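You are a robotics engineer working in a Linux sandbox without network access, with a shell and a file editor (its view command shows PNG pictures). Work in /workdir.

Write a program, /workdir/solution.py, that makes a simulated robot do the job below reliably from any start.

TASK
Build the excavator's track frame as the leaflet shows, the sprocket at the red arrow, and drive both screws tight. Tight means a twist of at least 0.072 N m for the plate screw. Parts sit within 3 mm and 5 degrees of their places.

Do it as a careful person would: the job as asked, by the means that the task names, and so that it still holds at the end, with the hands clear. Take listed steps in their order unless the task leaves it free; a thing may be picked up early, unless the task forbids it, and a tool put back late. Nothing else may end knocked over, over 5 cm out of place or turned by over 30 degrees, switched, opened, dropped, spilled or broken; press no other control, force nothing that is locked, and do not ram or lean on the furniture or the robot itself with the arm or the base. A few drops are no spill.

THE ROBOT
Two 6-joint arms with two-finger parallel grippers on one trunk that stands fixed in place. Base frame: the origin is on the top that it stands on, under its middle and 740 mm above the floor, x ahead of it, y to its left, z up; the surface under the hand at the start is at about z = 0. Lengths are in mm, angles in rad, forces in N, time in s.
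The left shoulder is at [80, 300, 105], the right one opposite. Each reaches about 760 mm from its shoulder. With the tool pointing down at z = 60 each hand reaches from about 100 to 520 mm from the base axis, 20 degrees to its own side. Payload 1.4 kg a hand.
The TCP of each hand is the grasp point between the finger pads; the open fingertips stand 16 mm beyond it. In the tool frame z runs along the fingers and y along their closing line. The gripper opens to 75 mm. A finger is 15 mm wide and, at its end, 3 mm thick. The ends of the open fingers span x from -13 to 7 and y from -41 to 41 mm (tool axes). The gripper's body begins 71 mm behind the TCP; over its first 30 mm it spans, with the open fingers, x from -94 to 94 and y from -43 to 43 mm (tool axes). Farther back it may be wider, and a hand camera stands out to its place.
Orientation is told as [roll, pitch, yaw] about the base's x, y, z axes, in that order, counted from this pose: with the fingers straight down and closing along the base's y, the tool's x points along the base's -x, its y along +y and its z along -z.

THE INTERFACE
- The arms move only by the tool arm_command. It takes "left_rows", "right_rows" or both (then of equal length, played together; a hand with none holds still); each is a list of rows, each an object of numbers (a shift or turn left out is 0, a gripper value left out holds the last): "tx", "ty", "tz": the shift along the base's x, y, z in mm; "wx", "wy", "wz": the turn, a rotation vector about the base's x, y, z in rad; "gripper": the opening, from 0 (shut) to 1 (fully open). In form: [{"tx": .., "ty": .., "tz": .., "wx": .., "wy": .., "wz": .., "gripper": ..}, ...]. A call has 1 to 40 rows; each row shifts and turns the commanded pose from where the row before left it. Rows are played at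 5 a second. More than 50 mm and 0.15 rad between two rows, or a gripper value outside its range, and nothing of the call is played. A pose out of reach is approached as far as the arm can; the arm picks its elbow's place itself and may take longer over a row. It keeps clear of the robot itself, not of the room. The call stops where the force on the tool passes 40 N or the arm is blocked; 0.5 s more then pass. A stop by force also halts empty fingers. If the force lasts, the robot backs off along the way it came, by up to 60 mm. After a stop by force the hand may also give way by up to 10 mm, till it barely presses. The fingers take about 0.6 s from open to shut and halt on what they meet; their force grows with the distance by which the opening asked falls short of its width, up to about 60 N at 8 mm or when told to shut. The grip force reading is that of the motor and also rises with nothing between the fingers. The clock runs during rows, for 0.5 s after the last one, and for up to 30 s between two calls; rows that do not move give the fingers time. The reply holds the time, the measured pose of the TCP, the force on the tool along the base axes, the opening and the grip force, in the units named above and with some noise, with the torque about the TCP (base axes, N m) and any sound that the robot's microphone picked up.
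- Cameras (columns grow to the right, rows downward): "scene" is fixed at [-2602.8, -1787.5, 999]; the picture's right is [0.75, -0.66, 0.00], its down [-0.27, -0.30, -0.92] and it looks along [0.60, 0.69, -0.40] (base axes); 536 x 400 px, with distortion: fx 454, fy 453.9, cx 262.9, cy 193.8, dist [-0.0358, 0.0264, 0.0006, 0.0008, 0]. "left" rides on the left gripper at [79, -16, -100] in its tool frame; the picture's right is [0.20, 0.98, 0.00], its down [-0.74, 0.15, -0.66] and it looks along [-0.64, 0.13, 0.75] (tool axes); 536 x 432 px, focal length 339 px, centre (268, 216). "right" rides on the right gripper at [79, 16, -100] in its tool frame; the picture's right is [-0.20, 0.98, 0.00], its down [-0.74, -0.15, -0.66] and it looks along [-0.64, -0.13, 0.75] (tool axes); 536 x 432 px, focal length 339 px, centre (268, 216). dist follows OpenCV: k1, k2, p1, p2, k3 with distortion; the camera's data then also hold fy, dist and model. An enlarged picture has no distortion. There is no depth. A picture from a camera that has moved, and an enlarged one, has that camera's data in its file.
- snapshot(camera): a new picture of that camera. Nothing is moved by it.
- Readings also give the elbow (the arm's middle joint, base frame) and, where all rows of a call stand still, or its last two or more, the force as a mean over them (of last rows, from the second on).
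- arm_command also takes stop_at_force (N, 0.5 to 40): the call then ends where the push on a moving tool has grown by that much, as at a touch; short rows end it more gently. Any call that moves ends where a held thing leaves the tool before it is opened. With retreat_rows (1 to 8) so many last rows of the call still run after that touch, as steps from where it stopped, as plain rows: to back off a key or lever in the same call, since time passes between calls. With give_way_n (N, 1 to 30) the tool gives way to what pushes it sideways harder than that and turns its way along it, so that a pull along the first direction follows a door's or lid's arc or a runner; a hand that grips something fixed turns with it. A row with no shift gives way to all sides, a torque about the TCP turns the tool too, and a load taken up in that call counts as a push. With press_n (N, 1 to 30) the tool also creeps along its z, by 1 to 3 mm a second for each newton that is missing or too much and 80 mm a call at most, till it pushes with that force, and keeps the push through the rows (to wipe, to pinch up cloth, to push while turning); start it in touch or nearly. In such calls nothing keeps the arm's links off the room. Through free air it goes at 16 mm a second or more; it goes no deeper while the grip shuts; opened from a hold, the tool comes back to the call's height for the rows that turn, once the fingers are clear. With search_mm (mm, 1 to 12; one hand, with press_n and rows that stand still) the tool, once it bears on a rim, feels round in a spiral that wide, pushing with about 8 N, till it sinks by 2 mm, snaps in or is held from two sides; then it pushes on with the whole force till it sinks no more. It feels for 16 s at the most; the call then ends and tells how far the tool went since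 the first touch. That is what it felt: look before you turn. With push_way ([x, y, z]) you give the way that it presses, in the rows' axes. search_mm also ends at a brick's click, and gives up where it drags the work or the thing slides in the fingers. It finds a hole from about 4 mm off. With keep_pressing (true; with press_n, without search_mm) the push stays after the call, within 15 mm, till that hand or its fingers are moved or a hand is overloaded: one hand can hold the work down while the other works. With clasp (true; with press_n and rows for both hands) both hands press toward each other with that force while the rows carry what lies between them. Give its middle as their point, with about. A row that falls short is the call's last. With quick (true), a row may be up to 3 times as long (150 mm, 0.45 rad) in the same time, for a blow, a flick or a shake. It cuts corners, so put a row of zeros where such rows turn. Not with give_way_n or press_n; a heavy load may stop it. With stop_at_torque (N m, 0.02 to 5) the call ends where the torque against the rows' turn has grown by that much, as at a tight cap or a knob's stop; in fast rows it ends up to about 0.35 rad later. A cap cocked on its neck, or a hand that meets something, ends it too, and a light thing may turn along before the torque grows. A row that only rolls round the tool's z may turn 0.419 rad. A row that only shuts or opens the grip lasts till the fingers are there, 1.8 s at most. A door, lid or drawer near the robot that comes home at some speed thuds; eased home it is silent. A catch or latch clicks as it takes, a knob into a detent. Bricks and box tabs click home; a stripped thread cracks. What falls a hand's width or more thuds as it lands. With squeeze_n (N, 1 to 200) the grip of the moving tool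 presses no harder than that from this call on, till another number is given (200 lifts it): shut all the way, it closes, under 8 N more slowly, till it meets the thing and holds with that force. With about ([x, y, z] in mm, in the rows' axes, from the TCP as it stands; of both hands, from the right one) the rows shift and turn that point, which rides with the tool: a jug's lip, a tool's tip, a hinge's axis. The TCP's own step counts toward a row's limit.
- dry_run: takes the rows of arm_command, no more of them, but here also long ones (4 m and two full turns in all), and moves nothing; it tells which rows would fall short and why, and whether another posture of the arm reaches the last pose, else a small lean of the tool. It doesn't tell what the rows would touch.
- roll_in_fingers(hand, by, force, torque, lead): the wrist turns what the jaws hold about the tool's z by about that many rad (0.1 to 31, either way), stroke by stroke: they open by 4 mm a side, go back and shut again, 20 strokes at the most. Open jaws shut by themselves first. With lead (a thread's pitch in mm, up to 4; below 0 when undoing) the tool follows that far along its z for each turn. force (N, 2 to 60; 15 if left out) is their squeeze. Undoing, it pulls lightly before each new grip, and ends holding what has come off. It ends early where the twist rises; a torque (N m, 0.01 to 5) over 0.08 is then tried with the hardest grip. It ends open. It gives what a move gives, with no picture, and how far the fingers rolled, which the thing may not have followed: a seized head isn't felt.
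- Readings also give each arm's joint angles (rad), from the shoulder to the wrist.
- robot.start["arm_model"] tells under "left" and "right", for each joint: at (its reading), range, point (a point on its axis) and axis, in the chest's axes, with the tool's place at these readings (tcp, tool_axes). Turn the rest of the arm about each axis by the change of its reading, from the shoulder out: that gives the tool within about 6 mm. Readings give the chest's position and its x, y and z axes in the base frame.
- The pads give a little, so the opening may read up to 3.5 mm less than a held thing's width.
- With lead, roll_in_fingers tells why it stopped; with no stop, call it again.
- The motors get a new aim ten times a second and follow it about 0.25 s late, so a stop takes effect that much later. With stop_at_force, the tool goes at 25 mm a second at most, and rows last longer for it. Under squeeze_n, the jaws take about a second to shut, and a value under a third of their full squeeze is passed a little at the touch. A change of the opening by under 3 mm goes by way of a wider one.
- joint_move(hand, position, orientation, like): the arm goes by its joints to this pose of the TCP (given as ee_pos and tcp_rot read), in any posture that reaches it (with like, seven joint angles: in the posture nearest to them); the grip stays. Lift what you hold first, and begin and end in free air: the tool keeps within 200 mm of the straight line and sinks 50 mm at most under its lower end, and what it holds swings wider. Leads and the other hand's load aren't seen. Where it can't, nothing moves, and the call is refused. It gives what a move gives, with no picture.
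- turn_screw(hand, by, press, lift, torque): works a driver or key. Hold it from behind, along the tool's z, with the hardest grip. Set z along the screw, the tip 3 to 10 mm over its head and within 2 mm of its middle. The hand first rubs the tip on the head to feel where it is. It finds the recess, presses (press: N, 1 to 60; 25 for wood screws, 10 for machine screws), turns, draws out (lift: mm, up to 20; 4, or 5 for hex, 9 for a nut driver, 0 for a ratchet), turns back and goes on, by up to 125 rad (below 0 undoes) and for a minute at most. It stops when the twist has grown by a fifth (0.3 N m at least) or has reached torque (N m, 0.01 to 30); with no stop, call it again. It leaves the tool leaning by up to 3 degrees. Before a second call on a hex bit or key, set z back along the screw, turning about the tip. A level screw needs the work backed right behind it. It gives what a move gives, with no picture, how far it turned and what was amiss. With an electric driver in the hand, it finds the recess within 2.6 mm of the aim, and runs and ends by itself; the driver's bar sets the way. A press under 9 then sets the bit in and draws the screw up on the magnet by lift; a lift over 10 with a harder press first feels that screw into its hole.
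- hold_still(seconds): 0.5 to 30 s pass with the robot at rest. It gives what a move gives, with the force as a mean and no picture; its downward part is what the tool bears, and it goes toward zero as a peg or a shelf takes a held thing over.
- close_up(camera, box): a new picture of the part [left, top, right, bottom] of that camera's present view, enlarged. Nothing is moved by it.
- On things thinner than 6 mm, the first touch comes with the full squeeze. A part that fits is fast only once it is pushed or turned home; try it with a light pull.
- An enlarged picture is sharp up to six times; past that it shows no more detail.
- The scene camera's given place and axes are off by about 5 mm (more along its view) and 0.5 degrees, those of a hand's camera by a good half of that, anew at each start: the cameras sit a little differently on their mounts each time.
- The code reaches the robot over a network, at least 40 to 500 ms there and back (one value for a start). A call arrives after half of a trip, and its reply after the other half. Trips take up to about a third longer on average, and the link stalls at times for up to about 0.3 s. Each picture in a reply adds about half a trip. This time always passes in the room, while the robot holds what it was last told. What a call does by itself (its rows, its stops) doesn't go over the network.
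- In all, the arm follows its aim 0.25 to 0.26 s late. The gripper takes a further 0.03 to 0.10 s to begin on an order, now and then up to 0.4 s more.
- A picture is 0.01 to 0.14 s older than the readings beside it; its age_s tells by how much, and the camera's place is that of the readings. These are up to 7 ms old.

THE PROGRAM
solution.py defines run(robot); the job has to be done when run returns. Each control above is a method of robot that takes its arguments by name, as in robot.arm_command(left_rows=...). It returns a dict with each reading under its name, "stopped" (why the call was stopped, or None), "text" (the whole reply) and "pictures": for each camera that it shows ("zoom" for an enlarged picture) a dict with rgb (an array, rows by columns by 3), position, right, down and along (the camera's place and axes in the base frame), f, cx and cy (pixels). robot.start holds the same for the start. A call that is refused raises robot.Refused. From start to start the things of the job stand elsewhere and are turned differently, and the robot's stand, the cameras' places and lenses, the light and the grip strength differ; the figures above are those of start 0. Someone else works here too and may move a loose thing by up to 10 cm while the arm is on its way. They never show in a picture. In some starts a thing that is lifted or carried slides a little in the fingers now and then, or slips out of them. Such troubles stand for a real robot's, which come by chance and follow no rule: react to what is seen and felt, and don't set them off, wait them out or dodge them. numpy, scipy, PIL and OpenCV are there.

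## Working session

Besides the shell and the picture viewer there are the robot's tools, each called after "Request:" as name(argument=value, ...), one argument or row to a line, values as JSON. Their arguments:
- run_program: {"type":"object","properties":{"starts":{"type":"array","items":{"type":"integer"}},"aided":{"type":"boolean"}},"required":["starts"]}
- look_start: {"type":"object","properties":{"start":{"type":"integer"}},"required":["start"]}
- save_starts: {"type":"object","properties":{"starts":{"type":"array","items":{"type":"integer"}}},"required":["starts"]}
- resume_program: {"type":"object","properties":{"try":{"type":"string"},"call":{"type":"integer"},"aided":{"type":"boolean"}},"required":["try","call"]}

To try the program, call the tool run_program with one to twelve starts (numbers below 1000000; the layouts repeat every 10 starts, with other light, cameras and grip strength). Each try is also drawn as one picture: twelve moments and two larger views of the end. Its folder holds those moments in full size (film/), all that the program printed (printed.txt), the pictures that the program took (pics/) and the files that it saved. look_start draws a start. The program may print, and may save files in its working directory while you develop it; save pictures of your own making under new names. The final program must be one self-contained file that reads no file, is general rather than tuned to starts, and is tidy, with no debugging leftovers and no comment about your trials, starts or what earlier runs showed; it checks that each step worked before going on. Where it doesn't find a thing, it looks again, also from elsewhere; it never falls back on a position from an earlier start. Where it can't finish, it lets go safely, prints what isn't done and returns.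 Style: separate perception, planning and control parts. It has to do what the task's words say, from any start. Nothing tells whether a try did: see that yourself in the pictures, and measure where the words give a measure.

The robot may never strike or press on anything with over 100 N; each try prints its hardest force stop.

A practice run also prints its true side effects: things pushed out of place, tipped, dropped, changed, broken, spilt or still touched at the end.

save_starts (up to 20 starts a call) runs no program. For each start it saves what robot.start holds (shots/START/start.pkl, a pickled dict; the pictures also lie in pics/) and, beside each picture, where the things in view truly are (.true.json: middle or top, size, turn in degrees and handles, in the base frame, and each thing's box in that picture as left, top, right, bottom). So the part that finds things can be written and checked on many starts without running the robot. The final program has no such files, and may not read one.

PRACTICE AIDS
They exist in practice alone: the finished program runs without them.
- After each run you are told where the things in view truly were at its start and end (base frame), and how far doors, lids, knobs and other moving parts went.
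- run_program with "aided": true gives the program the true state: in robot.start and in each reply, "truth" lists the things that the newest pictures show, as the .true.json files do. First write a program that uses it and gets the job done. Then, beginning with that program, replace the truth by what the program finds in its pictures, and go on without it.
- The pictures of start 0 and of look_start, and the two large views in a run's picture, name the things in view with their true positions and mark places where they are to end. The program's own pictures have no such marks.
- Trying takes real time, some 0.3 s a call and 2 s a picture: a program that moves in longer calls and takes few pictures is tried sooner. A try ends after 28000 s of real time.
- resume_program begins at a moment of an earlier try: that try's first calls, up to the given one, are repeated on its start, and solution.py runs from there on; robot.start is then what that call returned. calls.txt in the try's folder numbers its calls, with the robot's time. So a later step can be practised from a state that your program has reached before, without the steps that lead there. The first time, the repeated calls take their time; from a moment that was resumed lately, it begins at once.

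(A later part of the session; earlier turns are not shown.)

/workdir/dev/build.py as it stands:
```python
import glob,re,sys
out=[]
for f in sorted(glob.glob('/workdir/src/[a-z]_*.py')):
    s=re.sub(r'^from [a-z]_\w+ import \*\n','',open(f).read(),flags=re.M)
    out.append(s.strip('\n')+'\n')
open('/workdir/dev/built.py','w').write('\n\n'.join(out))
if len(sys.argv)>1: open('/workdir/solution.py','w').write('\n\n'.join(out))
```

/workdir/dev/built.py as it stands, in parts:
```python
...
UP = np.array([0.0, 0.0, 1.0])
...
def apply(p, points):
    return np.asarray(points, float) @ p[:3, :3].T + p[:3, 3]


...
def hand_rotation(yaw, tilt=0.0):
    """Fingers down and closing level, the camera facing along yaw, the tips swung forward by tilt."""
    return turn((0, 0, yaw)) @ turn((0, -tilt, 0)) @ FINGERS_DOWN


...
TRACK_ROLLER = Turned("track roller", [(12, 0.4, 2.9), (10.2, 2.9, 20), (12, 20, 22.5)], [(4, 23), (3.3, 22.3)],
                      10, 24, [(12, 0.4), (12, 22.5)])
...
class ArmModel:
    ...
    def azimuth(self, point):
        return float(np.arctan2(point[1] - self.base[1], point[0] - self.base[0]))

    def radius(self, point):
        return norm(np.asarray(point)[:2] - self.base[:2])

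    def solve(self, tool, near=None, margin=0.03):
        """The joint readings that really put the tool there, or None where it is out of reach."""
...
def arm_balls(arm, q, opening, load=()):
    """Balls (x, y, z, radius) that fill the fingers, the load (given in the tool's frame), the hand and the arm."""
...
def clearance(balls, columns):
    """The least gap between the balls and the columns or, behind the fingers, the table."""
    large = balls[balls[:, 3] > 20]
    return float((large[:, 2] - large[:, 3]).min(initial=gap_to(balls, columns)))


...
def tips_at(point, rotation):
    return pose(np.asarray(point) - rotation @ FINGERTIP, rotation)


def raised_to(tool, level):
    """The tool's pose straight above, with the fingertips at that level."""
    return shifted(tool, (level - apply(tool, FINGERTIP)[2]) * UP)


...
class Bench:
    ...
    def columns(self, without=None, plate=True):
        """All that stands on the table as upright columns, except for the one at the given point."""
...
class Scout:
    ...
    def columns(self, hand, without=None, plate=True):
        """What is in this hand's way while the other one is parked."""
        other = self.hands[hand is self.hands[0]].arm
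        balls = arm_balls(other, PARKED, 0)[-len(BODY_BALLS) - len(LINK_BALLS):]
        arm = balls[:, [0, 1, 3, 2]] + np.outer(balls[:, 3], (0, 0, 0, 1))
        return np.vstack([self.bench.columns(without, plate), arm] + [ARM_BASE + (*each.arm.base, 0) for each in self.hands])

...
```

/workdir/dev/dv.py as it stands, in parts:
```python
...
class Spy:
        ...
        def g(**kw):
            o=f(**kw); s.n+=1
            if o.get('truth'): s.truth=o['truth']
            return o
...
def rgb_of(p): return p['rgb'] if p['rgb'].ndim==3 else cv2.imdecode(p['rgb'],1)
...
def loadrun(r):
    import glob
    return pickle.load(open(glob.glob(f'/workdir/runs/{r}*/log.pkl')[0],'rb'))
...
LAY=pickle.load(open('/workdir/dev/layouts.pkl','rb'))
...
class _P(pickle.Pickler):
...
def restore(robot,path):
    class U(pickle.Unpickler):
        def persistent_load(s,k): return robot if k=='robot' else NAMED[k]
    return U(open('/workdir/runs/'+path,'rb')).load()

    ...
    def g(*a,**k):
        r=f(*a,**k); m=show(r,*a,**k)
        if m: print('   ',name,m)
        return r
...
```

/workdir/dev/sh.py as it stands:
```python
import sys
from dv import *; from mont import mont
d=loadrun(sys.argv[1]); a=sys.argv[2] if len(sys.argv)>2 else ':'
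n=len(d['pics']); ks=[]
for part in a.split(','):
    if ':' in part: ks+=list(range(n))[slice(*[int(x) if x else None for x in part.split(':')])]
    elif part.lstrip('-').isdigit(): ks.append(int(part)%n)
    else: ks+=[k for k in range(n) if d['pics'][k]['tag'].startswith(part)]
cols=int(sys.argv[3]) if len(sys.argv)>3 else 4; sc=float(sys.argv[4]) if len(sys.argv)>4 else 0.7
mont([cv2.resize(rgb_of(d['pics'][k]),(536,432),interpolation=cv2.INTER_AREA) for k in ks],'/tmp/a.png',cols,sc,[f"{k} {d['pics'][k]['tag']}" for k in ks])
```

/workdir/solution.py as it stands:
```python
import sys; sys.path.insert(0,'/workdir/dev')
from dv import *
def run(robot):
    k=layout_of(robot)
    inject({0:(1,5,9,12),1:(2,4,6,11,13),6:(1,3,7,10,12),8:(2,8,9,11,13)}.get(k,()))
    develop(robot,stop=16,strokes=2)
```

```bash
cd /workdir; grep -n "==\|route\|Setback\|prepare\|UNDONE" runs/038_start15/printed.txt | cut -c1-260 | tail -40; echo; grep -n "==\|route\|Setback\|prepare\|UNDONE" runs/038_start19/printed.txt | cut -c1-260 | tail -30; ls runs/038_start15
```

```text
1:== 0 finding the frame and the parts call 0 sim 0.0 real 0
2:  prepare right
49:  prepare left
62:== 1 fitting part 1 (axle bush) call 302 sim 298.1 real 357
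63:    route direct 17 right [ 68. 131.  11.] lies False pick q [1.34 0.62 1.45 1.12 1.39 1.66] gap 30 merit 17+17 tilt 0.15 put q [ 0.99  0.13  2.12  1.1   1.55 -0.03] gap 10 at [ 157. -130.   30.]
75:== 2 fitting part 2 (axle bush) call 383 sim 365.0 real 425
76:    route RELAY 7 left [-65.  57.  11.] lies False pick q [ 2.25 -0.36  2.64  0.24  2.02  0.55] gap 15 merit 10+10 tilt 0.75 put q [ 1.04 -0.28  2.64  0.04  1.53 -0.05] gap 22 at [199.  46.  21.]
84:    route direct 17 right [209.  38.  11.] lies False pick q [ 1.11  0.62  1.42  1.16  1.55 -0.01] gap 15 merit 21+16 tilt 0.00 put q [ 2.36 -0.03  2.24  0.98  1.55 -1.14] gap 7 at [ -88. -110.   30.]
96:== 3 fitting part 3 (drive sprocket) call 514 sim 495.7 real 576
97:    route direct 21 right [131.  26.  10.] lies False pick q [ 1.31  0.47  1.64  1.1   1.54 -0.01] gap 23 merit 21+21 tilt 0.00 put q [ 0.99 -0.03  2.22  1.01  1.55 -0.03] gap 19 at [ 156. -131.   38.]
107:Setback in fitting part 3 (drive sprocket): the right arm stopped: stopped in row 1 (right hand): the force on the tool passed its limit at 46 N (the readings are from after the stop); the commanded pose is now the measured one
117:== 4 fitting part 4 (idler wheel) call 625 sim 595.4 real 740
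118:    route direct 10 right [ 157. -280.    9.] lies False pick q [0.04 0.17 2.3  1.2  1.51 0.12] gap 8 merit 10+12 tilt 0.45 put q [ 2.61  0.26  2.1   1.12  1.91 -0.84] gap 11 at [ -95. -112.   26.]
130:== 5 fitting part 5 (track roller) call 717 sim 668.6 real 834
131:    route direct 16 right [316. 130.  11.] lies False pick q [1.   0.86 0.98 1.05 1.54 0.  ] gap 69 merit 17+15 tilt 0.30 put q [ 1.21 -0.27  2.43  0.93  1.27 -1.13] gap 15 at [ 107. -112.   30.]
143:== 6 fitting part 6 (track roller) call 807 sim 738.6 real 915
144:    route direct 13 right [188. 206.  11.] lies False pick q [1.11 0.89 1.03 1.18 1.26 1.93] gap 57 merit 14+12 tilt 0.30 put q [ 1.05 -0.02  2.34  1.05  1.28  1.05] gap 8 at [  62. -104.   30.]
156:== 7 fitting part 7 (track roller) call 897 sim 801.4 real 982
157:    route direct 12 right [  98. -453.   11.] lies False pick q [-1.47 -0.24  2.44  1.18  1.14 -1.97] gap 17 merit 11+13 tilt 0.45 put q [ 1.82 -0.48  2.59  0.71  1.78  0.54] gap 12 at [  11. -107.   29.]
169:== 8 fitting part 8 (track roller) call 976 sim 867.3 real 1063
170:    route none
233:[245]Setback in fitting part 8 (track roller): no track roller is to be seen
238:    route none
296:[330][331]Setback in fitting part 8 (track roller): no track roller is to be seen
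301:    route none
367:[425]Setback in fitting part 8 (track roller): no track roller is to be seen
372:    route none
434:[515]Setback in fitting part 8 (track roller): no track roller is to be seen
439:    route none
499:[602][603]Setback in fitting part 8 (track roller): no track roller is to be seen
504:    route none
563:[689][690]Setback in fitting part 8 (track roller): no track roller is to be seen
564:UNDONE ['fitting part 8 (track roller)', 'fitting part 9 (carrier roller)', 'fitting part 10 (carrier roller)', 'laying the side plate on', 'setting screw 1', 'setting screw 2', 'driving screw 1', 'driving screw 2'] sim 2401.9 real 2895

65:== 3 fitting part 3 (drive sprocket) call 273 sim 244.6 real 297
66:    route direct 21 right [117.  23.  10.] lies False pick q [1.37 0.44 1.65 1.05 1.59 0.21] gap 22 merit 21+21 tilt 0.00 put q [ 0.3   0.33  1.79  1.04  1.6  -0.  ] gap 19 at [ 343. -217.   38.]
78:Setback in fitting part 3 (drive sprocket): the drive sprocket isn't down on its seat
81:    route direct 20 right [ 343. -217.   19.] lies False pick q [0.23 0.31 1.82 1.03 1.6  0.45] gap 20 merit 20+20 tilt 0.00 put q [0.23 0.31 1.83 1.02 1.6  0.45] gap 19 at [ 343. -218.   38.]
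93:== 4 fitting part 4 (idler wheel) call 398 sim 348.9 real 416
94:    route direct 20 right [ 238. -369.   10.] lies False pick q [-0.34 -0.02  2.29  0.9   1.6   0.01] gap 48 merit 21+20 tilt 0.00 put q [ 1.2   0.37  1.77  1.01  1.59 -0.71] gap 16 at [203. -17.  28.]
96:Setback in fitting part 4 (idler wheel): the idler wheel isn't where it was seen
113:    route direct 20 right [ 260. -431.    9.] lies False pick q [-0.47  0.13  2.13  0.9   1.6  -0.43] gap 16 merit 20+20 tilt 0.00 put q [ 1.2   0.37  1.77  1.01  1.59 -0.71] gap 16 at [204. -17.  28.]
125:== 5 fitting part 5 (track roller) call 520 sim 456.1 real 543
126:    route direct 20 right [ 380. -312.   11.] lies False pick q [-0.02  0.43  1.7   1.02  1.6   0.  ] gap 48 merit 21+20 tilt 0.00 put q [ 0.62  0.25  1.92  0.98  1.6  -1.17] gap 16 at [ 329. -164.   31.]
138:== 6 fitting part 6 (track roller) call 584 sim 505.9 real 607
139:    route direct 20 right [ 312. -409.   11.] lies False pick q [-0.38  0.27  1.93  0.96  1.6   0.01] gap 80 merit 21+20 tilt 0.00 put q [ 0.76  0.28  1.89  0.99  1.6  -0.93] gap 15 at [ 302. -125.   31.]
151:== 7 fitting part 7 (track roller) call 659 sim 565.3 real 684
152:    route direct 16 right [220. 160.  11.] lies False pick q [1.1  0.77 1.17 1.14 1.45 1.95] gap 37 merit 16+17 tilt 0.15 put q [ 0.79  0.51  1.59  1.2   1.59 -0.01] gap 12 at [277. -86.  31.]
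164:== 8 fitting part 8 (track roller) call 738 sim 626.3 real 773
165:  prepare left
169:    route none
170:    route none
222:[225]Setback in fitting part 8 (track roller): no track roller is to be seen
228:    route RELAY -15 right [ 58. 174.  11.] lies False pick q [ 1.52  0.38  1.92  0.12  1.37 -0.25] gap 6 merit -30+10 tilt 0.75 put q [1.13 0.09 2.29 0.04 1.82 0.25] gap 18 at [244.  28.  22.]
231:Setback in fitting part 8 (track roller): the right arm is held back
239:    route none
294:[319]Setback in fitting part 8 (track roller): no track roller is to be seen
301:    route none
347:[396]Setback in fitting part 8 (track roller): no track roller is to be seen
354:    route RELAY -18 left [ 58. 175.  11.] lies False pick q [1.42 0.18 2.24 1.21 1.52 0.05] gap 1 merit -37+13 tilt 0.45 put q [0.87 0.31 2.04 1.03 1.15 1.06] gap 16 at [139.  38.  24.]
357:Setback in fitting part 8 (track roller): the left arm is held back
364:    route none
412:[484]Setback in fitting part 8 (track roller): no track roller is to be seen
413:UNDONE ['fitting part 8 (track roller)', 'fitting part 9 (carrier roller)', 'fitting part 10 (carrier roller)', 'laying the side plate on', 'setting screw 1', 'setting screw 2', 'driving screw 1', 'driving screw 2'] sim 1787.3 real 2680
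calls.txt
ck_0.pkl
ck_1.pkl
ck_2.pkl
ck_3.pkl
ck_4.pkl
ck_5.pkl
ck_6.pkl
ck_7.pkl
ck_8.pkl
film
film.png
log.pkl
pics
printed.txt
solution.py
```

```bash
cd /workdir/dev; cat > t_a.py <<'E'
from dv import *
for k in (5,9):
    print(k)
    for t in LAY[k]:
        if 'centre' in t: print('  ',t['name'],np.round(t['centre']),t.get('size'),t.get('yaw'))
E
python t_a.py
```

```text
5
   track frame [  35. -124.   18.] [268.0, 56.0, 36.0] 175.0
   side plate [265. -63.  16.] [268.0, 56.0, 4.0] -93.0
   plate screw [ 348. -279.    8.] [9.0, 9.0, 16.0] 124.0
   plate screw [ 355. -380.    8.] [9.0, 9.0, 16.0] 179.0
   track frame leaflet [ 499. -153.  133.] [420.0, 193.0, 265.0] -96.0
   screw block [ 280. -295.   10.] [80.0, 44.0, 19.0] -90.0
   box of shims [558. 247.  25.] [104.0, 70.0, 50.0] -88.0
   box of track bolts [550. 383.  29.] [112.0, 70.0, 58.0] -89.0
   electric cross screwdriver [ 207. -445.  159.] [42.0, 42.0, 134.0] -65.0
   tool block [ 225. -482.   35.] [190.0, 70.0, 70.0] -65.0
   cross screwdriver [ 243. -520.  101.] [32.0, 28.0, 190.0] -65.0
   axle bush [-64.  56.  12.] [19.0, 19.0, 23.0] 50.0
   axle bush [ 69. 132.  12.] [19.0, 19.0, 23.0] -142.0
   idler wheel [ 158. -281.   10.] [53.0, 53.0, 20.0] 49.0
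   carrier roller [179. -49.  12.] [16.0, 16.0, 23.0] -147.0
   carrier roller [ 197. -101.   12.] [16.0, 16.0, 23.0] -174.0
   plate rest [265. -63.   7.] [120.0, 40.0, 14.0] -93.0
   drive sprocket [132.  27.  10.] [58.0, 58.0, 20.0] 165.0
   track roller [316. 129.  12.] [24.0, 24.0, 23.0] 151.0
   track roller [189. 206.  12.] [24.0, 24.0, 23.0] -93.0
   track roller [ 100. -455.   12.] [24.0, 24.0, 23.0] 114.0
   track roller [ 111. -393.   12.] [24.0, 24.0, 23.0] -113.0
   way bar (green end pushed in: it drives in; red: o [ 202. -447.  108.] None None
9
   track frame [ 272. -118.   18.] [268.0, 56.0, 36.0] 125.0
   idler wheel [ 240. -368.   10.] [53.0, 53.0, 20.0] 5.0
   track roller [ 381. -311.   12.] [24.0, 24.0, 23.0] 87.0
   carrier roller [ 526. -351.   12.] [16.0, 16.0, 23.0] -80.0
   side plate [371.   8.  16.] [268.0, 56.0, 4.0] -47.0
   plate screw [ 539. -103.    8.] [9.0, 9.0, 16.0] 75.0
   box of shims [326. 393.  25.] [104.0, 70.0, 50.0] -43.0
   screw block [ 513. -187.   10.] [80.0, 44.0, 19.0] -45.0
   electric cross screwdriver [ 646. -293.  159.] [42.0, 42.0, 134.0] -15.0
   box of track bolts [225. 483.  29.] [112.0, 70.0, 58.0] -44.0
   electric cross screwdriver shaft [ 646. -293.   55.] None None
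   tool block [ 687. -303.   35.] [190.0, 70.0, 70.0] -15.0
   track frame leaflet [524.  92. 133.] [420.0, 193.0, 265.0] -43.0
   cross screwdriver [ 727. -314.  101.] [32.0, 28.0, 190.0] -15.0
   axle bush [275.   9.  12.] [19.0, 19.0, 23.0] 159.0
   axle bush [ 140. -159.   12.] [19.0, 19.0, 23.0] -46.0
   track roller [ 59. 174.  12.] [24.0, 24.0, 23.0] 118.0
   track roller [ 313. -408.   12.] [24.0, 24.0, 23.0] -117.0
   carrier roller [  34. -121.   12.] [16.0, 16.0, 23.0] -59.0
   drive sprocket [117.  23.  10.] [58.0, 58.0, 20.0] 7.0
   plate screw [ 617. -168.    8.] [9.0, 9.0, 16.0] -123.0
   plate rest [371.   8.   7.] [120.0, 40.0, 14.0] -47.0
   track roller [221. 159.  12.] [24.0, 24.0, 23.0] 119.0
   way bar (green end pushed in: it drives in; red: o [ 645. -298.  108.] None None
```

```bash
cd /workdir/dev; python build.py; cat > t_a.py <<'E'
from dv import *
import sys
run,side=sys.argv[1],int(sys.argv[2])
J=restore(None,f'{run}/ck_8.pkl')
th=[t for t in J.bench.loose if t.shape is TRACK_ROLLER][0]
h=J.hands[side]; arm=h.arm
print(th.middle, arm.low.round(2), arm.high.round(2), arm.base, np.degrees(arm.errors[:6]).round(1))
cols=J.columns(h,th.middle)
pt=apply(th.pose,UP*10)
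print('az',np.degrees(arm.azimuth(pt)),'r',arm.radius(pt))
for tilt in (0,-.15,-.3,-.45,-.6,-.75,-.9,-1.05,.3,.6,.9):
    s=''
    for sd in np.radians(np.arange(-180,180,15)):
        tool=tips_at(pt,hand_rotation(arm.azimuth(pt)+sd,tilt))
        q=arm.solve(tool)
        if q is None: s+='    .'; continue
        b=arm_balls(arm,q,38); g=clearance(b,cols)
        hi=arm.solve(raised_to(tool,75),q)
        s+=f'{g:4.0f}'+(' ' if hi is not None else '*')
    print(f'{tilt:5.2f}',s)
print('     ',''.join(f'{a:4d} ' for a in np.arange(-180,180,15)))
E
python t_a.py 038_start15 0; python t_a.py 038_start19 1;python t_a.py 038_start19 0
```

```text
[ 110.02 -392.88   10.71] [-2.58 -1.54  0.03 -1.54  0.03 -2.06] [3.02 2.06 3.05 1.54 3.11 2.06] [  60.1 -300.1    0. ] [ 0.4 -0.6 -0.5 -3.2  1.2 -1.6]
az -61.720263729310986 r 105.35977930362003
 0.00     .    .    .    . -37  -27  -19  -14  -17  -27  -24  -27  -26  -36  -44  -50  -52  -40  -37  -27  -36  -41     .    .
-0.15     .    .    . -51* -34  -26  -16  -15  -10  -24  -25  -28  -25  -39  -47  -46  -44  -44  -37  -29  -33  -51  -42*    .
-0.30     .    . -53* -53* -36  -24  -23  -15  -14  -16  -26  -28  -28  -42  -48  -48  -51  -31  -27  -27  -35  -52  -54* -48*
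-0.45     .    . -60* -48* -37  -17  -16  -13  -14  -10  -22  -29  -28* -48* -50  -50  -47  -36  -29  -26  -37  -47  -60* -60*
-0.60     .    .    . -53* -34  -17  -21  -15  -10   -9* -20* -25* -26* -45* -48* -46* -46* -35  -26  -27  -34  -53  -58* -59*
-0.75  -71* -61*    .    . -29  -19  -19  -13   -8*  -9* -20* -29* -29* -48* -49* -49* -46* -30* -26  -25  -29  -54  -53* -61*
-0.90  -63* -60*    .    . -24  -22  -17  -11*  -9*  -9* -15* -26* -28* -48* -45* -49* -37* -28* -30* -27  -24  -51  -57  -60*
-1.05  -58* -60     .    . -22  -22  -22* -21* -21* -21* -20*    .    .    .    . -49* -32* -28* -27* -27  -22  -48  -59  -59 
 0.30     .    .    .    .    .    . -35  -33  -30  -27  -28  -50  -50  -50  -28  -22  -24  -22  -22  -26*    .    .    .    .
 0.60     .    .    .    .    .    .    .    . -34* -29  -15  -40  -48  -40  -15  -29  -33  -24*    .    .    .    .    .    .
 0.90     .    .    .    .    .    .    .    .    .    .    . -45*    .    . -39*    .    .    .    .    .    .    .    .    .
      -180 -165 -150 -135 -120 -105  -90  -75  -60  -45  -30  -15    0   15   30   45   60   75   90  105  120  135  150  165 
[ 58.13 174.74  11.62] [-2.58 -1.54  0.03 -1.54  0.03 -2.06] [3.02 2.06 3.05 1.54 3.11 2.06] [ 59.9 299.9   0. ] [0. 0. 0. 0. 0. 0.]
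az -90.81241823703095 r 125.16885252595439
 0.00     .    .    .    . -19  -13  -10  -10   -6   -1  -11  -19  -17  -19  -11   -1   -6   -8  -11  -13  -19     .    .    .
-0.15     .    .    . -31  -20  -13  -12   -9   -3    2    5    1    4    1    5    3   -3   -9  -10  -16  -20  -31     .    .
-0.30     .    . -37  -38  -18  -13  -12   -6   -2    5   -8   -6   14   12   10    6   -0   -6  -12  -11  -18  -38  -37     .
-0.45     . -48* -47  -40  -20  -17   -9   -7    1   -5  -26  -24   -1    3    9    6    1   -6  -11  -15  -20  -40  -47  -48*
-0.60     .    .    . -39  -20  -14  -12   -6    0  -24  -49  -37* -26*  -4*   6    6    4   -5  -12  -17  -21  -39  -56* -55*
-0.75     .    .    .    . -19  -15  -14   -3   -6  -44* -57* -53* -32*  -9*   4*   6*   4   -4  -12  -18  -19  -38  -62* -56*
-0.90     . -55*    .    . -22  -13  -12   -1  -19* -59* -57* -72* -34* -12*   0*   0*  -0*  -2  -13  -13  -20  -41  -66  -55*
-1.05  -77  -53     .    . -20  -20  -19  -19* -30* -57* -55*    .    .    . -18* -19* -19* -19* -19  -20  -22  -41  -67  -53 
 0.30     .    .    .    .    .  -9   -9  -13   -9  -10  -21  -48  -48  -48  -21   -9  -11  -12  -10   -9     .    .    .    .
 0.60     .    .    .    .    .    .    . -14  -15  -13  -16  -49  -56  -49  -16  -15  -15  -17     .    .    .    .    .    .
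 0.90     .    .    .    .    .    .    .    .    . -31* -24* -41     . -41  -24* -31*    .    .    .    .    .    .    .    .
      -180 -165 -150 -135 -120 -105  -90  -75  -60  -45  -30  -15    0   15   30   45   60   75   90  105  120  135  150  165 
[ 58.13 174.74  11.62] [-2.58 -1.54  0.03 -1.54  0.03 -2.06] [3.02 2.06 3.05 1.54 3.11 2.06] [  59.9 -300.1    0. ] [-0.7 -0.3 -0.2 -1.  -1.8  0.4]
az 90.21414535154042 r 474.84704676809497
 0.00     .    .    .    . -28   -8*  -8* -19* -33*    .    .    .    .    .    .    . -56* -54* -37* -36* -25     .    .    .
-0.15     .    .    .    . -23  -10  -11*    .    .    .    .    .    .    .    .    .    .    . -42* -31  -14     .    .    .
-0.30     .    .    .    . -10   -9  -16*    .    .    .    .    .    .    .    .    .    .    . -42* -23   -8     .    .    .
-0.45     .    .    .    .  -2   -9  -13*    .    .    .    .    .    .    .    .    .    .    . -35* -25  -19     .    .    .
-0.60     .    .    .    .   0   -9     .    .    .    .    .    .    .    .    .    .    .    . -39* -34  -27     .    .    .
-0.75     .    .    .    .   1   -6     .    .    .    .    .    .    .    .    .    .    .    .    . -34  -32     .    .    .
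-0.90     .    .    .    .   1   -4     .    .    .    .    .    .    .    .    .    .    .    .    . -30  -34     .    .    .
-1.05     .    .    .    . -18  -17     .    .    .    .    .    .    .    .    .    .    .    .    . -37  -36     .    .    .
 0.30     .    .    .    .    . -27* -29* -35* -31  -39  -33  -18  -10  -10  -10   -8  -12  -28* -38* -34*    .    .    .    .
 0.60     .    .    .    .    .    . -43* -35  -30  -18  -18  -19  -11    4   -1   -4   -5   -8  -12*    .    .    .    .    .
 0.90     .    .    .    .    .    .    . -26  -12  -11  -28  -30  -18    7    3   -0   -3   -8     .    .    .    .    .    .
      -180 -165 -150 -135 -120 -105  -90  -75  -60  -45  -30  -15    0   15   30   45   60   75   90  105  120  135  150  165 
```

```bash
cd /workdir/dev; cat > t_b.py <<'E'
from dv import *
import sys
run,side=sys.argv[1],int(sys.argv[2])
J=restore(None,f'{run}/ck_8.pkl')
th=[t for t in J.bench.loose if t.shape is TRACK_ROLLER][0]
h=J.hands[side]; arm=h.arm
cols=J.columns(h,th.middle)
pt=apply(th.pose,UP*10)
def gaps(balls,columns):
    across = np.hypot(balls[:, :1] - columns[:, 0], balls[:, 1:2] - columns[:, 1]) - columns[:, 2]
    above = balls[:, 2:3] - columns[:, 3]
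    return np.where((across > 0) & (above > 0), np.hypot(across, above), np.maximum(across, above)) - balls[:, 3:]
for tilt in (0,-.15,-.3,-.45,-.6,-.75):
    for sd in (-105,-90,-75,-60,-45,-30,0,90,105):
        tool=tips_at(pt,hand_rotation(arm.azimuth(pt)+np.radians(sd),tilt))
        q=arm.solve(tool)
        if q is None: continue
        b=arm_balls(arm,q,38); g=gaps(b,cols)
        s=f'{tilt} {sd} q{q.round(2)} '
        for i in np.argsort(g.min(1))[:3]:
            j=g[i].argmin(); s+=f' | b{i} {b[i].round()} c{cols[j].round()} {g[i,j]:.0f}'
        print(s)
import matplotlib
E
python t_b.py 038_start15 0 2>&1 | cut -c1-260 | head -60
```

```text
0 -105 q[-1.39 -0.64  2.66  1.18  1.55  1.56]  | b37 [ 187. -391.  135.   26.] c[ 192. -396.    8.  230.] -27 | b28 [  80. -339.  105.   23.] c[  60. -300.   45.  130.] -25 | b24 [  45. -347.  105.   23.] c[  60. -300.   45.  130.] -19
0 -90 q[-1.37 -0.57  2.63  1.14  1.55  1.31]  | b28 [  66. -349.  105.   23.] c[  60. -300.   45.  130.] -19 | b8 [  79. -382.   51.    9.] c[  75. -382.    9.   55.] -13 | b9 [  94. -374.   51.    9.] c[  90. -371.    9.   55.] -13
0 -75 q[-1.33 -0.52  2.61  1.11  1.55  1.09]  | b9 [  89. -379.   50.    9.] c[  90. -382.    9.   55.] -14 | b8 [  77. -391.   51.    9.] c[  75. -394.    9.   55.] -13 | b6 [  89. -385.   35.    4.] c[  90. -382.    9.   55.] -10
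0 -60 q[-1.28 -0.47  2.59  1.08  1.55  0.88]  | b31 [ 154. -442.  107.   23.] c[ 168. -444.    8.  230.] -17 | b9 [  86. -385.   50.    9.] c[  90. -382.    9.   55.] -13 | b8 [  77. -400.   51.    9.] c[  75. -394.    9.   55.] -12
0 -45 q[-1.22 -0.43  2.57  1.07  1.55  0.67]  | b31 [ 165. -429.  106.   23.] c[ 168. -432.    8.  230.] -27 | b9 [  84. -392.   50.    9.] c[  90. -394.    9.   55.] -12 | b3 [  89. -395.   20.    2.] c[  90. -394.    9.   55.] -10
0 -30 q[-1.16 -0.4   2.55  1.05  1.55  0.48]  | b27 [ 171. -450.  107.   23.] c[ 168. -444.    8.  230.] -24 | b31 [ 172. -414.  106.   23.] c[ 168. -420.    8.  230.] -24 | b36 [  99. -320.  134.   26.] c[  60. -300.   45.  130.] -22
0 0 q[-1.01 -0.37  2.53  1.04  1.56  0.1 ]  | b27 [ 191. -413.  106.   23.] c[ 192. -408.    8.  230.] -26 | b33 [ 132. -434.  145.   44.] c[ 156. -420.    8.  230.] -24 | b36 [  63. -336.  133.   26.] c[  60. -300.   45.  130.] -23
0 90 q[-0.63 -0.52  2.62  1.12  1.56 -1.08]  | b44 [ 183. -395.  194.   38.] c[ 192. -396.    8.  230.] -37 | b33 [ 151. -374.  145.   44.] c[ 156. -396.    8.  230.] -29 | b24 [ 188. -424.  107.   23.] c[ 192. -420.    8.  230.] -25
0 105 q[-0.59 -0.58  2.64  1.15  1.56 -1.31]  | b44 [ 177. -385.  194.   38.] c[ 192. -396.    8.  230.] -27 | b28 [ 167. -428.  107.   23.] c[ 168. -432.    8.  230.] -27 | b24 [ 193. -403.  107.   23.] c[ 192. -408.    8.  230.] -26
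-0.15 -105 q[-1.63 -0.59  2.68  1.16  1.41  1.32]  | b28 [  66. -342.  101.   23.] c[  60. -300.   45.  130.] -26 | b37 [ 167. -395.  145.   26.] c[ 156. -396.    8.  230.] -23 | b9 [  94. -372.   49.    9.] c[  90. -371.    9.   55.] -14
-0.15 -90 q[-1.57 -0.48  2.63  1.12  1.42  1.11]  | b37 [ 166. -381.  144.   26.] c[ 156. -396.    8.  230.] -16 | b8 [  74. -385.   47.    9.] c[  75. -382.    9.   55.] -15 | b28 [  53. -355.  101.   23.] c[  60. -300.   45.  130.] -13
-0.15 -75 q[-1.49 -0.39  2.58  1.11  1.43  0.92]  | b8 [  72. -394.   47.    9.] c[  75. -394.    9.   55.] -15 | b9 [  85. -383.   49.    9.] c[  90. -382.    9.   55.] -13 | b7 [  93. -381.   34.    4.] c[  90. -382.    9.   55.] -10
-0.15 -60 q[-1.41 -0.32  2.54  1.1   1.45  0.74]  | b7 [  90. -386.   34.    4.] c[  90. -382.    9.   55.] -10 | b9 [  82. -390.   49.    9.] c[  75. -394.    9.   55.] -10 | b4 [  93. -384.   20.    2.] c[  90. -382.    9.   55.] -8
-0.15 -45 q[-1.32 -0.26  2.5   1.09  1.47  0.58]  | b31 [ 161. -442.  102.   23.] c[ 168. -444.    8.  230.] -24 | b9 [  82. -397.   49.    9.] c[  75. -394.    9.   55.] -11 | b0 [  90. -394.   12.    2.] c[  90. -394.    9.   55.] -11
-0.15 -30 q[-1.22 -0.22  2.48  1.09  1.5   0.41]  | b31 [ 172. -428.  102.   23.] c[ 168. -432.    8.  230.] -25 | b27 [ 170. -463.   97.   23.] c[ 180. -468.    8.  230.] -20 | b4 [  90. -394.   20.    2.] c[  90. -394.    9.   55.] -11
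-0.15 0 q[-1.02 -0.18  2.45  1.09  1.55  0.09]  | b27 [ 197. -424.   97.   23.] c[ 192. -420.    8.  230.] -25 | b33 [ 141. -450.  137.   44.] c[ 168. -444.    8.  230.] -24 | b26 [ 161. -443.   97.   23.] c[ 168. -444.    8.  230.] -24
-0.15 90 q[-0.46 -0.4   2.59  1.11  1.68 -0.91]  | b44 [ 210. -377.  181.   38.] c[ 216. -384.    8.  230.] -37 | b28 [ 169. -434.  103.   23.] c[ 168. -432.    8.  230.] -29 | b24 [ 200. -417.   98.   23.] c[ 204. -420.    8.  230.] -26
-0.15 105 q[-0.39 -0.5   2.64  1.13  1.69 -1.1 ]  | b24 [ 203. -394.   98.   23.] c[ 204. -396.    8.  230.] -29 | b28 [ 177. -418.  103.   23.] c[ 180. -420.    8.  230.] -28 | b31 [  92. -328.  101.   23.] c[  60. -300.   45.  130.] -25
-0.3 -105 q[-1.83 -0.47  2.68  1.14  1.28  1.1 ]  | b37 [ 147. -400.  151.   26.] c[ 156. -396.    8.  230.] -24 | b28 [  52. -344.   96.   23.] c[  60. -300.   45.  130.] -23 | b9 [  88. -372.   47.    9.] c[  90. -371.    9.   55.] -15
-0.3 -90 q[-1.73 -0.34  2.61  1.12  1.31  0.94]  | b37 [ 147. -390.  151.   26.] c[ 156. -396.    8.  230.] -23 | b8 [  69. -386.   42.    9.] c[  75. -382.    9.   55.] -11 | b9 [  83. -378.   47.    9.] c[  90. -382.    9.   55.] -10
-0.3 -75 q[-1.62 -0.24  2.55  1.12  1.34  0.78]  | b37 [ 145. -380.  151.   26.] c[ 156. -396.    8.  230.] -15 | b7 [  90. -382.   34.    4.] c[  90. -382.    9.   55.] -13 | b9 [  80. -386.   47.    9.] c[  75. -382.    9.   55.] -12
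-0.3 -60 q[-1.5  -0.16  2.49  1.12  1.38  0.64]  | b9 [  79. -394.   47.    9.] c[  75. -394.    9.   55.] -14 | b4 [  92. -384.   20.    2.] c[  90. -382.    9.   55.] -9 | b1 [  94. -383.   13.    2.] c[  90. -382.    9.   55.] -8
-0.3 -45 q[-1.39 -0.1   2.44  1.13  1.42  0.49]  | b31 [ 157. -455.   97.   23.] c[ 168. -444.    8.  230.] -16 | b0 [  89. -394.   11.    2.] c[  90. -394.    9.   55.] -10 | b7 [  87. -394.   34.    4.] c[  90. -394.    9.   55.] -10
-0.3 -30 q[-1.27 -0.05  2.4   1.14  1.46  0.35]  | b31 [ 171. -440.   97.   23.] c[ 168. -444.    8.  230.] -26 | b27 [ 170. -475.   86.   23.] c[ 180. -468.    8.  230.] -19 | b4 [  89. -395.   20.    2.] c[  90. -394.    9.   55.] -10
-0.3 0 q[-1.03 -0.01  2.36  1.16  1.54  0.08]  | b27 [ 202. -434.   86.   23.] c[ 204. -432.    8.  230.] -28 | b30 [ 150. -423.   96.   23.] c[ 156. -420.    8.  230.] -24 | b31 [ 186. -404.   97.   23.] c[ 192. -408.    8.  230.] -24
-0.3 90 q[-0.33 -0.26  2.56  1.11  1.77 -0.76]  | b28 [ 180. -428.   97.   23.] c[ 180. -432.    8.  230.] -27 | b24 [ 210. -411.   86.   23.] c[ 216. -408.    8.  230.] -25 | b29 [ 161. -391.   96.   23.] c[ 156. -396.    8.  230.] -25
-0.3 105 q[-0.22 -0.36  2.63  1.12  1.8  -0.92]  | b24 [ 212. -385.   86.   23.] c[ 216. -384.    8.  230.] -27 | b28 [ 187. -409.   97.   23.] c[ 192. -408.    8.  230.] -26 | b31 [ 102. -318.   96.   23.] c[  60. -300.   45.  130.] -23
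-0.45 -105 q[-1.98 -0.31  2.67  1.12  1.19  0.92]  | b28 [  40. -347.   88.   23.] c[  60. -300.   45.  130.] -17 | b10 [  53. -375.   52.   14.] c[  60. -371.    9.   55.] -15 | b9 [  83. -373.   45.    9.] c[  90. -371.    9.   55.] -11
-0.45 -90 q[-1.84 -0.18  2.59  1.12  1.23  0.79]  | b10 [  50. -390.   52.   14.] c[  45. -394.    9.   55.] -16 | b9 [  79. -381.   44.    9.] c[  75. -382.    9.   55.] -14 | b8 [  65. -388.   37.    9.] c[  60. -382.    9.   55.] -11
-0.45 -75 q[-1.71 -0.08  2.51  1.13  1.27  0.67]  | b9 [  76. -389.   45.    9.] c[  75. -394.    9.   55.] -13 | b5 [  75. -396.   24.    4.] c[  75. -394.    9.   55.] -11 | b8 [  65. -400.   37.    9.] c[  60. -394.    9.   55.] -11
-0.45 -60 q[-1.57  0.01  2.43  1.16  1.32  0.54]  | b9 [  76. -398.   45.    9.] c[  75. -394.    9.   55.] -14 | b4 [  91. -385.   20.    2.] c[  90. -382.    9.   55.] -8 | b1 [  93. -383.   13.    2.] c[  90. -382.    9.   55.] -8
-0.45 -45 q[-1.44  0.07  2.37  1.18  1.37  0.42]  | b0 [  89. -393.   10.    2.] c[  90. -394.    9.   55.] -10 | b4 [  89. -391.   20.    2.] c[  90. -394.    9.   55.] -8 | b3 [  87. -397.   17.    2.] c[  90. -394.    9.   55.] -8
-0.45 -30 q[-1.3   0.12  2.32  1.2   1.42  0.31]  | b31 [ 170. -452.   89.   23.] c[ 168. -444.    8.  230.] -22 | b27 [ 169. -485.   74.   23.] c[ 180. -468.    8.  230.] -11 | b1 [  90. -393.   13.    2.] c[  90. -394.    9.   55.] -10
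-0.45 0 q[-1.04  0.16  2.27  1.23  1.53  0.07]  | b27 [ 207. -443.   74.   23.] c[ 204. -444.    8.  230.] -28 | b33 [ 157. -480.  113.   44.] c[ 180. -468.    8.  230.] -26 | b31 [ 192. -414.   89.   23.] c[ 192. -420.    8.  230.] -25
-0.45 90 q[-0.23 -0.09  2.53  1.13  1.85 -0.64]  | b28 [ 191. -421.   89.   23.] c[ 192. -420.    8.  230.] -29 | b24 [ 219. -406.   73.   23.] c[ 216. -408.    8.  230.] -27 | b11 [ 156. -406.   61.   14.] c[ 156. -408.    8.  230.] -20
-0.45 105 q[-0.1  -0.2   2.61  1.12  1.89 -0.76]  | b28 [ 195. -400.   89.   23.] c[ 192. -396.    8.  230.] -26 | b24 [ 219. -378.   73.   23.] c[ 216. -384.    8.  230.] -24 | b11 [ 158. -394.   61.   14.] c[ 156. -396.    8.  230.] -19
-0.6 -105 q[-2.09 -0.12  2.65  1.11  1.12  0.76]  | b10 [  48. -376.   44.   14.] c[  45. -371.    9.   55.] -17 | b11 [  63. -372.   55.   14.] c[  60. -371.    9.   55.] -14 | b9 [  78. -374.   41.    9.] c[  75. -371.    9.   55.] -13
-0.6 -90 q[-1.93 -0.    2.55  1.13  1.16  0.66]  | b10 [  45. -392.   44.   14.] c[  45. -394.    9.   55.] -21 | b9 [  74. -382.   41.    9.] c[  75. -382.    9.   55.] -17 | b11 [  59. -385.   55.   14.] c[  60. -382.    9.   55.] -14
-0.6 -75 q[-1.77  0.09  2.46  1.16  1.22  0.56]  | b9 [  73. -392.   41.    9.] c[  75. -394.    9.   55.] -15 | b11 [  59. -398.   55.   14.] c[  60. -394.    9.   55.] -14 | b8 [  63. -402.   31.    9.] c[  60. -394.    9.   55.] -10
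-0.6 -60 q[-1.62  0.17  2.37  1.2   1.27  0.46]  | b9 [  74. -402.   41.    9.] c[  75. -394.    9.   55.] -10 | b1 [  93. -383.   13.    2.] c[  90. -382.    9.   55.] -8 | b4 [  90. -386.   20.    2.] c[  90. -382.    9.   55.] -8
-0.6 -45 q[-1.47  0.23  2.3   1.24  1.33  0.36]  | b0 [  89. -393.   10.    2.] c[  90. -394.    9.   55.] -9 | b4 [  89. -392.   20.    2.] c[  90. -394.    9.   55.] -9 | b3 [  87. -397.   16.    2.] c[  90. -394.    9.   55.] -7
-0.6 -30 q[-1.33  0.28  2.24  1.27  1.4   0.26]  | b31 [ 170. -463.   80.   23.] c[ 180. -468.    8.  230.] -20 | b1 [  90. -393.   13.    2.] c[  90. -394.    9.   55.] -10 | b27 [ 169. -493.   60.   23.] c[ 192. -492.    8.  230.] -8
-0.6 0 q[-1.04  0.32  2.19  1.3   1.53  0.07]  | b26 [ 175. -470.   60.   23.] c[ 180. -468.    8.  230.] -26 | b43 [ 197. -553.  198.   40.] c[ 216. -540.    8.  230.] -25 | b31 [ 197. -424.   80.   23.] c[ 192. -420.    8.  230.] -25
-0.6 90 q[-0.16  0.08  2.48  1.16  1.91 -0.53]  | b28 [ 200. -416.   80.   23.] c[ 204. -420.    8.  230.] -26 | b24 [ 226. -402.   59.   23.] c[ 228. -408.    8.  230.] -25 | b11 [ 162. -403.   56.   14.] c[ 168. -408.    8.  230.] -14
-0.6 105 q[-0.01 -0.02  2.58  1.12  1.95 -0.63]  | b28 [ 203. -392.   79.   23.] c[ 204. -396.    8.  230.] -27 | b24 [ 225. -372.   59.   23.] c[ 216. -384.    8.  230.] -16 | b11 [ 163. -389.   56.   14.] c[ 156. -396.    8.  230.] -12
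-0.75 -105 q[-2.17  0.08  2.62  1.11  1.07  0.62]  | b11 [  57. -373.   49.   14.] c[  60. -371.    9.   55.] -19 | b10 [  44. -376.   36.   14.] c[  45. -371.    9.   55.] -17 | b9 [  74. -374.   37.    9.] c[  75. -371.    9.   55.] -14
-0.75 -90 q[-1.99  0.18  2.51  1.15  1.11  0.55]  | b10 [  42. -394.   36.   14.] c[  45. -394.    9.   55.] -19 | b11 [  54. -388.   49.   14.] c[  60. -382.    9.   55.] -15 | b8 [  60. -390.   25.    9.] c[  60. -394.    9.   55.] -14
-0.75 -75 q[-1.82  0.26  2.4   1.21  1.17  0.47]  | b11 [  54. -402.   49.   14.] c[  60. -394.    9.   55.] -13 | b9 [  70. -395.   37.    9.] c[  75. -394.    9.   55.] -13 | b4 [  92. -382.   19.    2.] c[  90. -382.    9.   55.] -10
-0.75 -60 q[-1.66  0.33  2.31  1.26  1.23  0.39]  | b1 [  93. -383.   13.    2.] c[  90. -382.    9.   55.] -8 | b3 [  87. -391.   15.    2.] c[  90. -394.    9.   55.] -7 | b4 [  89. -387.   19.    2.] c[  90. -382.    9.   55.] -7
-0.75 -45 q[-1.5   0.39  2.23  1.31  1.3   0.31]  | b4 [  88. -393.   19.    2.] c[  90. -394.    9.   55.] -9 | b0 [  89. -392.    9.    2.] c[  90. -394.    9.   55.] -9 | b3 [  87. -398.   15.    2.] c[  90. -394.    9.   55.] -7
-0.75 -30 q[-1.35  0.43  2.17  1.34  1.38  0.22]  | b31 [ 170. -473.   69.   23.] c[ 180. -468.    8.  230.] -20 | b1 [  90. -393.   14.    2.] c[  90. -394.    9.   55.] -10 | b0 [  89. -398.    9.    2.] c[  90. -394.    9.   55.] -7
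-0.75 0 q[-1.04  0.48  2.11  1.38  1.53  0.06]  | b27 [ 214. -455.   45.   23.] c[ 216. -456.    8.  230.] -29 | b31 [ 201. -432.   69.   23.] c[ 204. -432.    8.  230.] -28 | b43 [ 210. -575.  169.   40.] c[ 228. -564.    8.  230.] -27
-0.75 90 q[-0.11  0.26  2.43  1.19  1.95 -0.43]  | b24 [ 232. -399.   44.   23.] c[ 228. -396.    8.  230.] -26 | b28 [ 208. -412.   69.   23.] c[ 204. -408.    8.  230.] -25 | b36 [ 143. -392.  152.   26.] c[ 156. -396.    8.  230.] -21
-0.75 105 q[ 0.06  0.17  2.54  1.14  2.   -0.51]  | b28 [ 210. -386.   69.   23.] c[ 216. -384.    8.  230.] -25 | b36 [ 142. -383.  152.   26.] c[ 156. -396.    8.  230.] -15 | b9 [ 152. -393.   37.    9.] c[ 156. -396.    8.  230.] -11
Traceback (most recent call last):
  File "/workdir/dev/t_b.py", line 23, in <module>
    import matplotlib
ModuleNotFoundError: No module named 'matplotlib'
```

Request:
look_start(
  start=5,
)

```text
time: 0.0
left_ee_pos: [398.4, 297.0, 134.3]
left_tcp_rot: [-0.005, -0.001, 0.004]
left_contact_force: [-0.7, 0.0, -0.1]
left_torque: [-0.02, 0.0, 0.0]
left_opening: 75.1
left_grasp_force: 0.1
left_joint angles: [0.005, 0.436, 0.0, 1.255, 1.449, 1.566, 0.007]
left_elbow: [192.2, 298.9, 344.1]
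right_ee_pos: [386.9, -219.9, 132.2]
right_tcp_rot: [0.004, 0.002, 0.004]
right_contact_force: [-0.9, 0.6, 0.0]
right_torque: [0.02, 0.0, 0.01]
right_opening: 75.1
right_grasp_force: 0.1
right_joint angles: [0.211, 0.426, 0.0, 1.278, 1.438, 1.567, 0.208]
right_elbow: [186.0, -272.8, 345.0]
chest position: [-0.0, 0.2, 105.1]
chest axes: [[1.0, 0.0, 0.0], [0.0, 1.0, 0.0], [0.0, 0.0, 1.0]]
pictures: runs/039_start5/pics/000_scene.png, runs/039_start5/pics/000_right.png, runs/039_start5/pics/000_left.png
```

View /workdir/runs/039_start5/pics/000_scene.png

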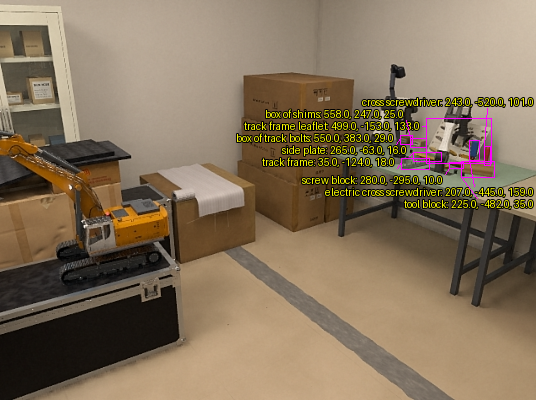

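```bash
cd /workdir/dev; python - <<'E'
from dv import *
d=loadrun('038_start15')
for k,p in enumerate(d['pics']):
    if k<60 and p['side']=='right' and p['tag'] in('overlook',): print(k,p['tag'],p['q'].round(2),rgb_of(p).shape)
E
```

```text
0 overlook [-1.59 -0.3   1.51  1.46  0.97  1.9 ] (432, 536, 3)
1 overlook [-1.04 -0.3   1.5   1.48  0.96  1.91] (432, 536, 3)
2 overlook [-0.51 -0.29  1.48  1.5   0.96  1.89] (432, 536, 3)
3 overlook [ 0.05 -0.29  1.49  1.49  0.96  1.89] (432, 536, 3)
4 overlook [ 0.54 -0.3   1.51  1.49  0.96  1.9 ] (432, 536, 3)
5 overlook [ 1.   -0.3   1.5   1.47  0.96  1.91] (432, 536, 3)
19 overlook [ 0.99 -0.29  1.49  1.49  0.96  1.89] (864, 1072, 3)
26 overlook [ 0.55 -0.3   1.5   1.48  0.97  1.91] (864, 1072, 3)
30 overlook [ 0.04 -0.29  1.49  1.49  0.96  1.88] (864, 1072, 3)
32 overlook [-0.48 -0.31  1.52  1.47  0.97  1.92] (864, 1072, 3)
40 overlook [-1.06 -0.28  1.47  1.5   0.96  1.89] (864, 1072, 3)
47 overlook [-1.6  -0.29  1.48  1.5   0.96  1.9 ] (864, 1072, 3)
50 overlook [ 0.3  -0.3   1.5   1.47  2.18 -1.9 ] (864, 1072, 3)
57 overlook [-0.31 -0.3   1.49  1.48  2.18 -1.91] (864, 1072, 3)
```

```bash
cd /workdir/dev; python sh.py 038_start15 40,47 2 1.3
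```

```text
(no output)
```

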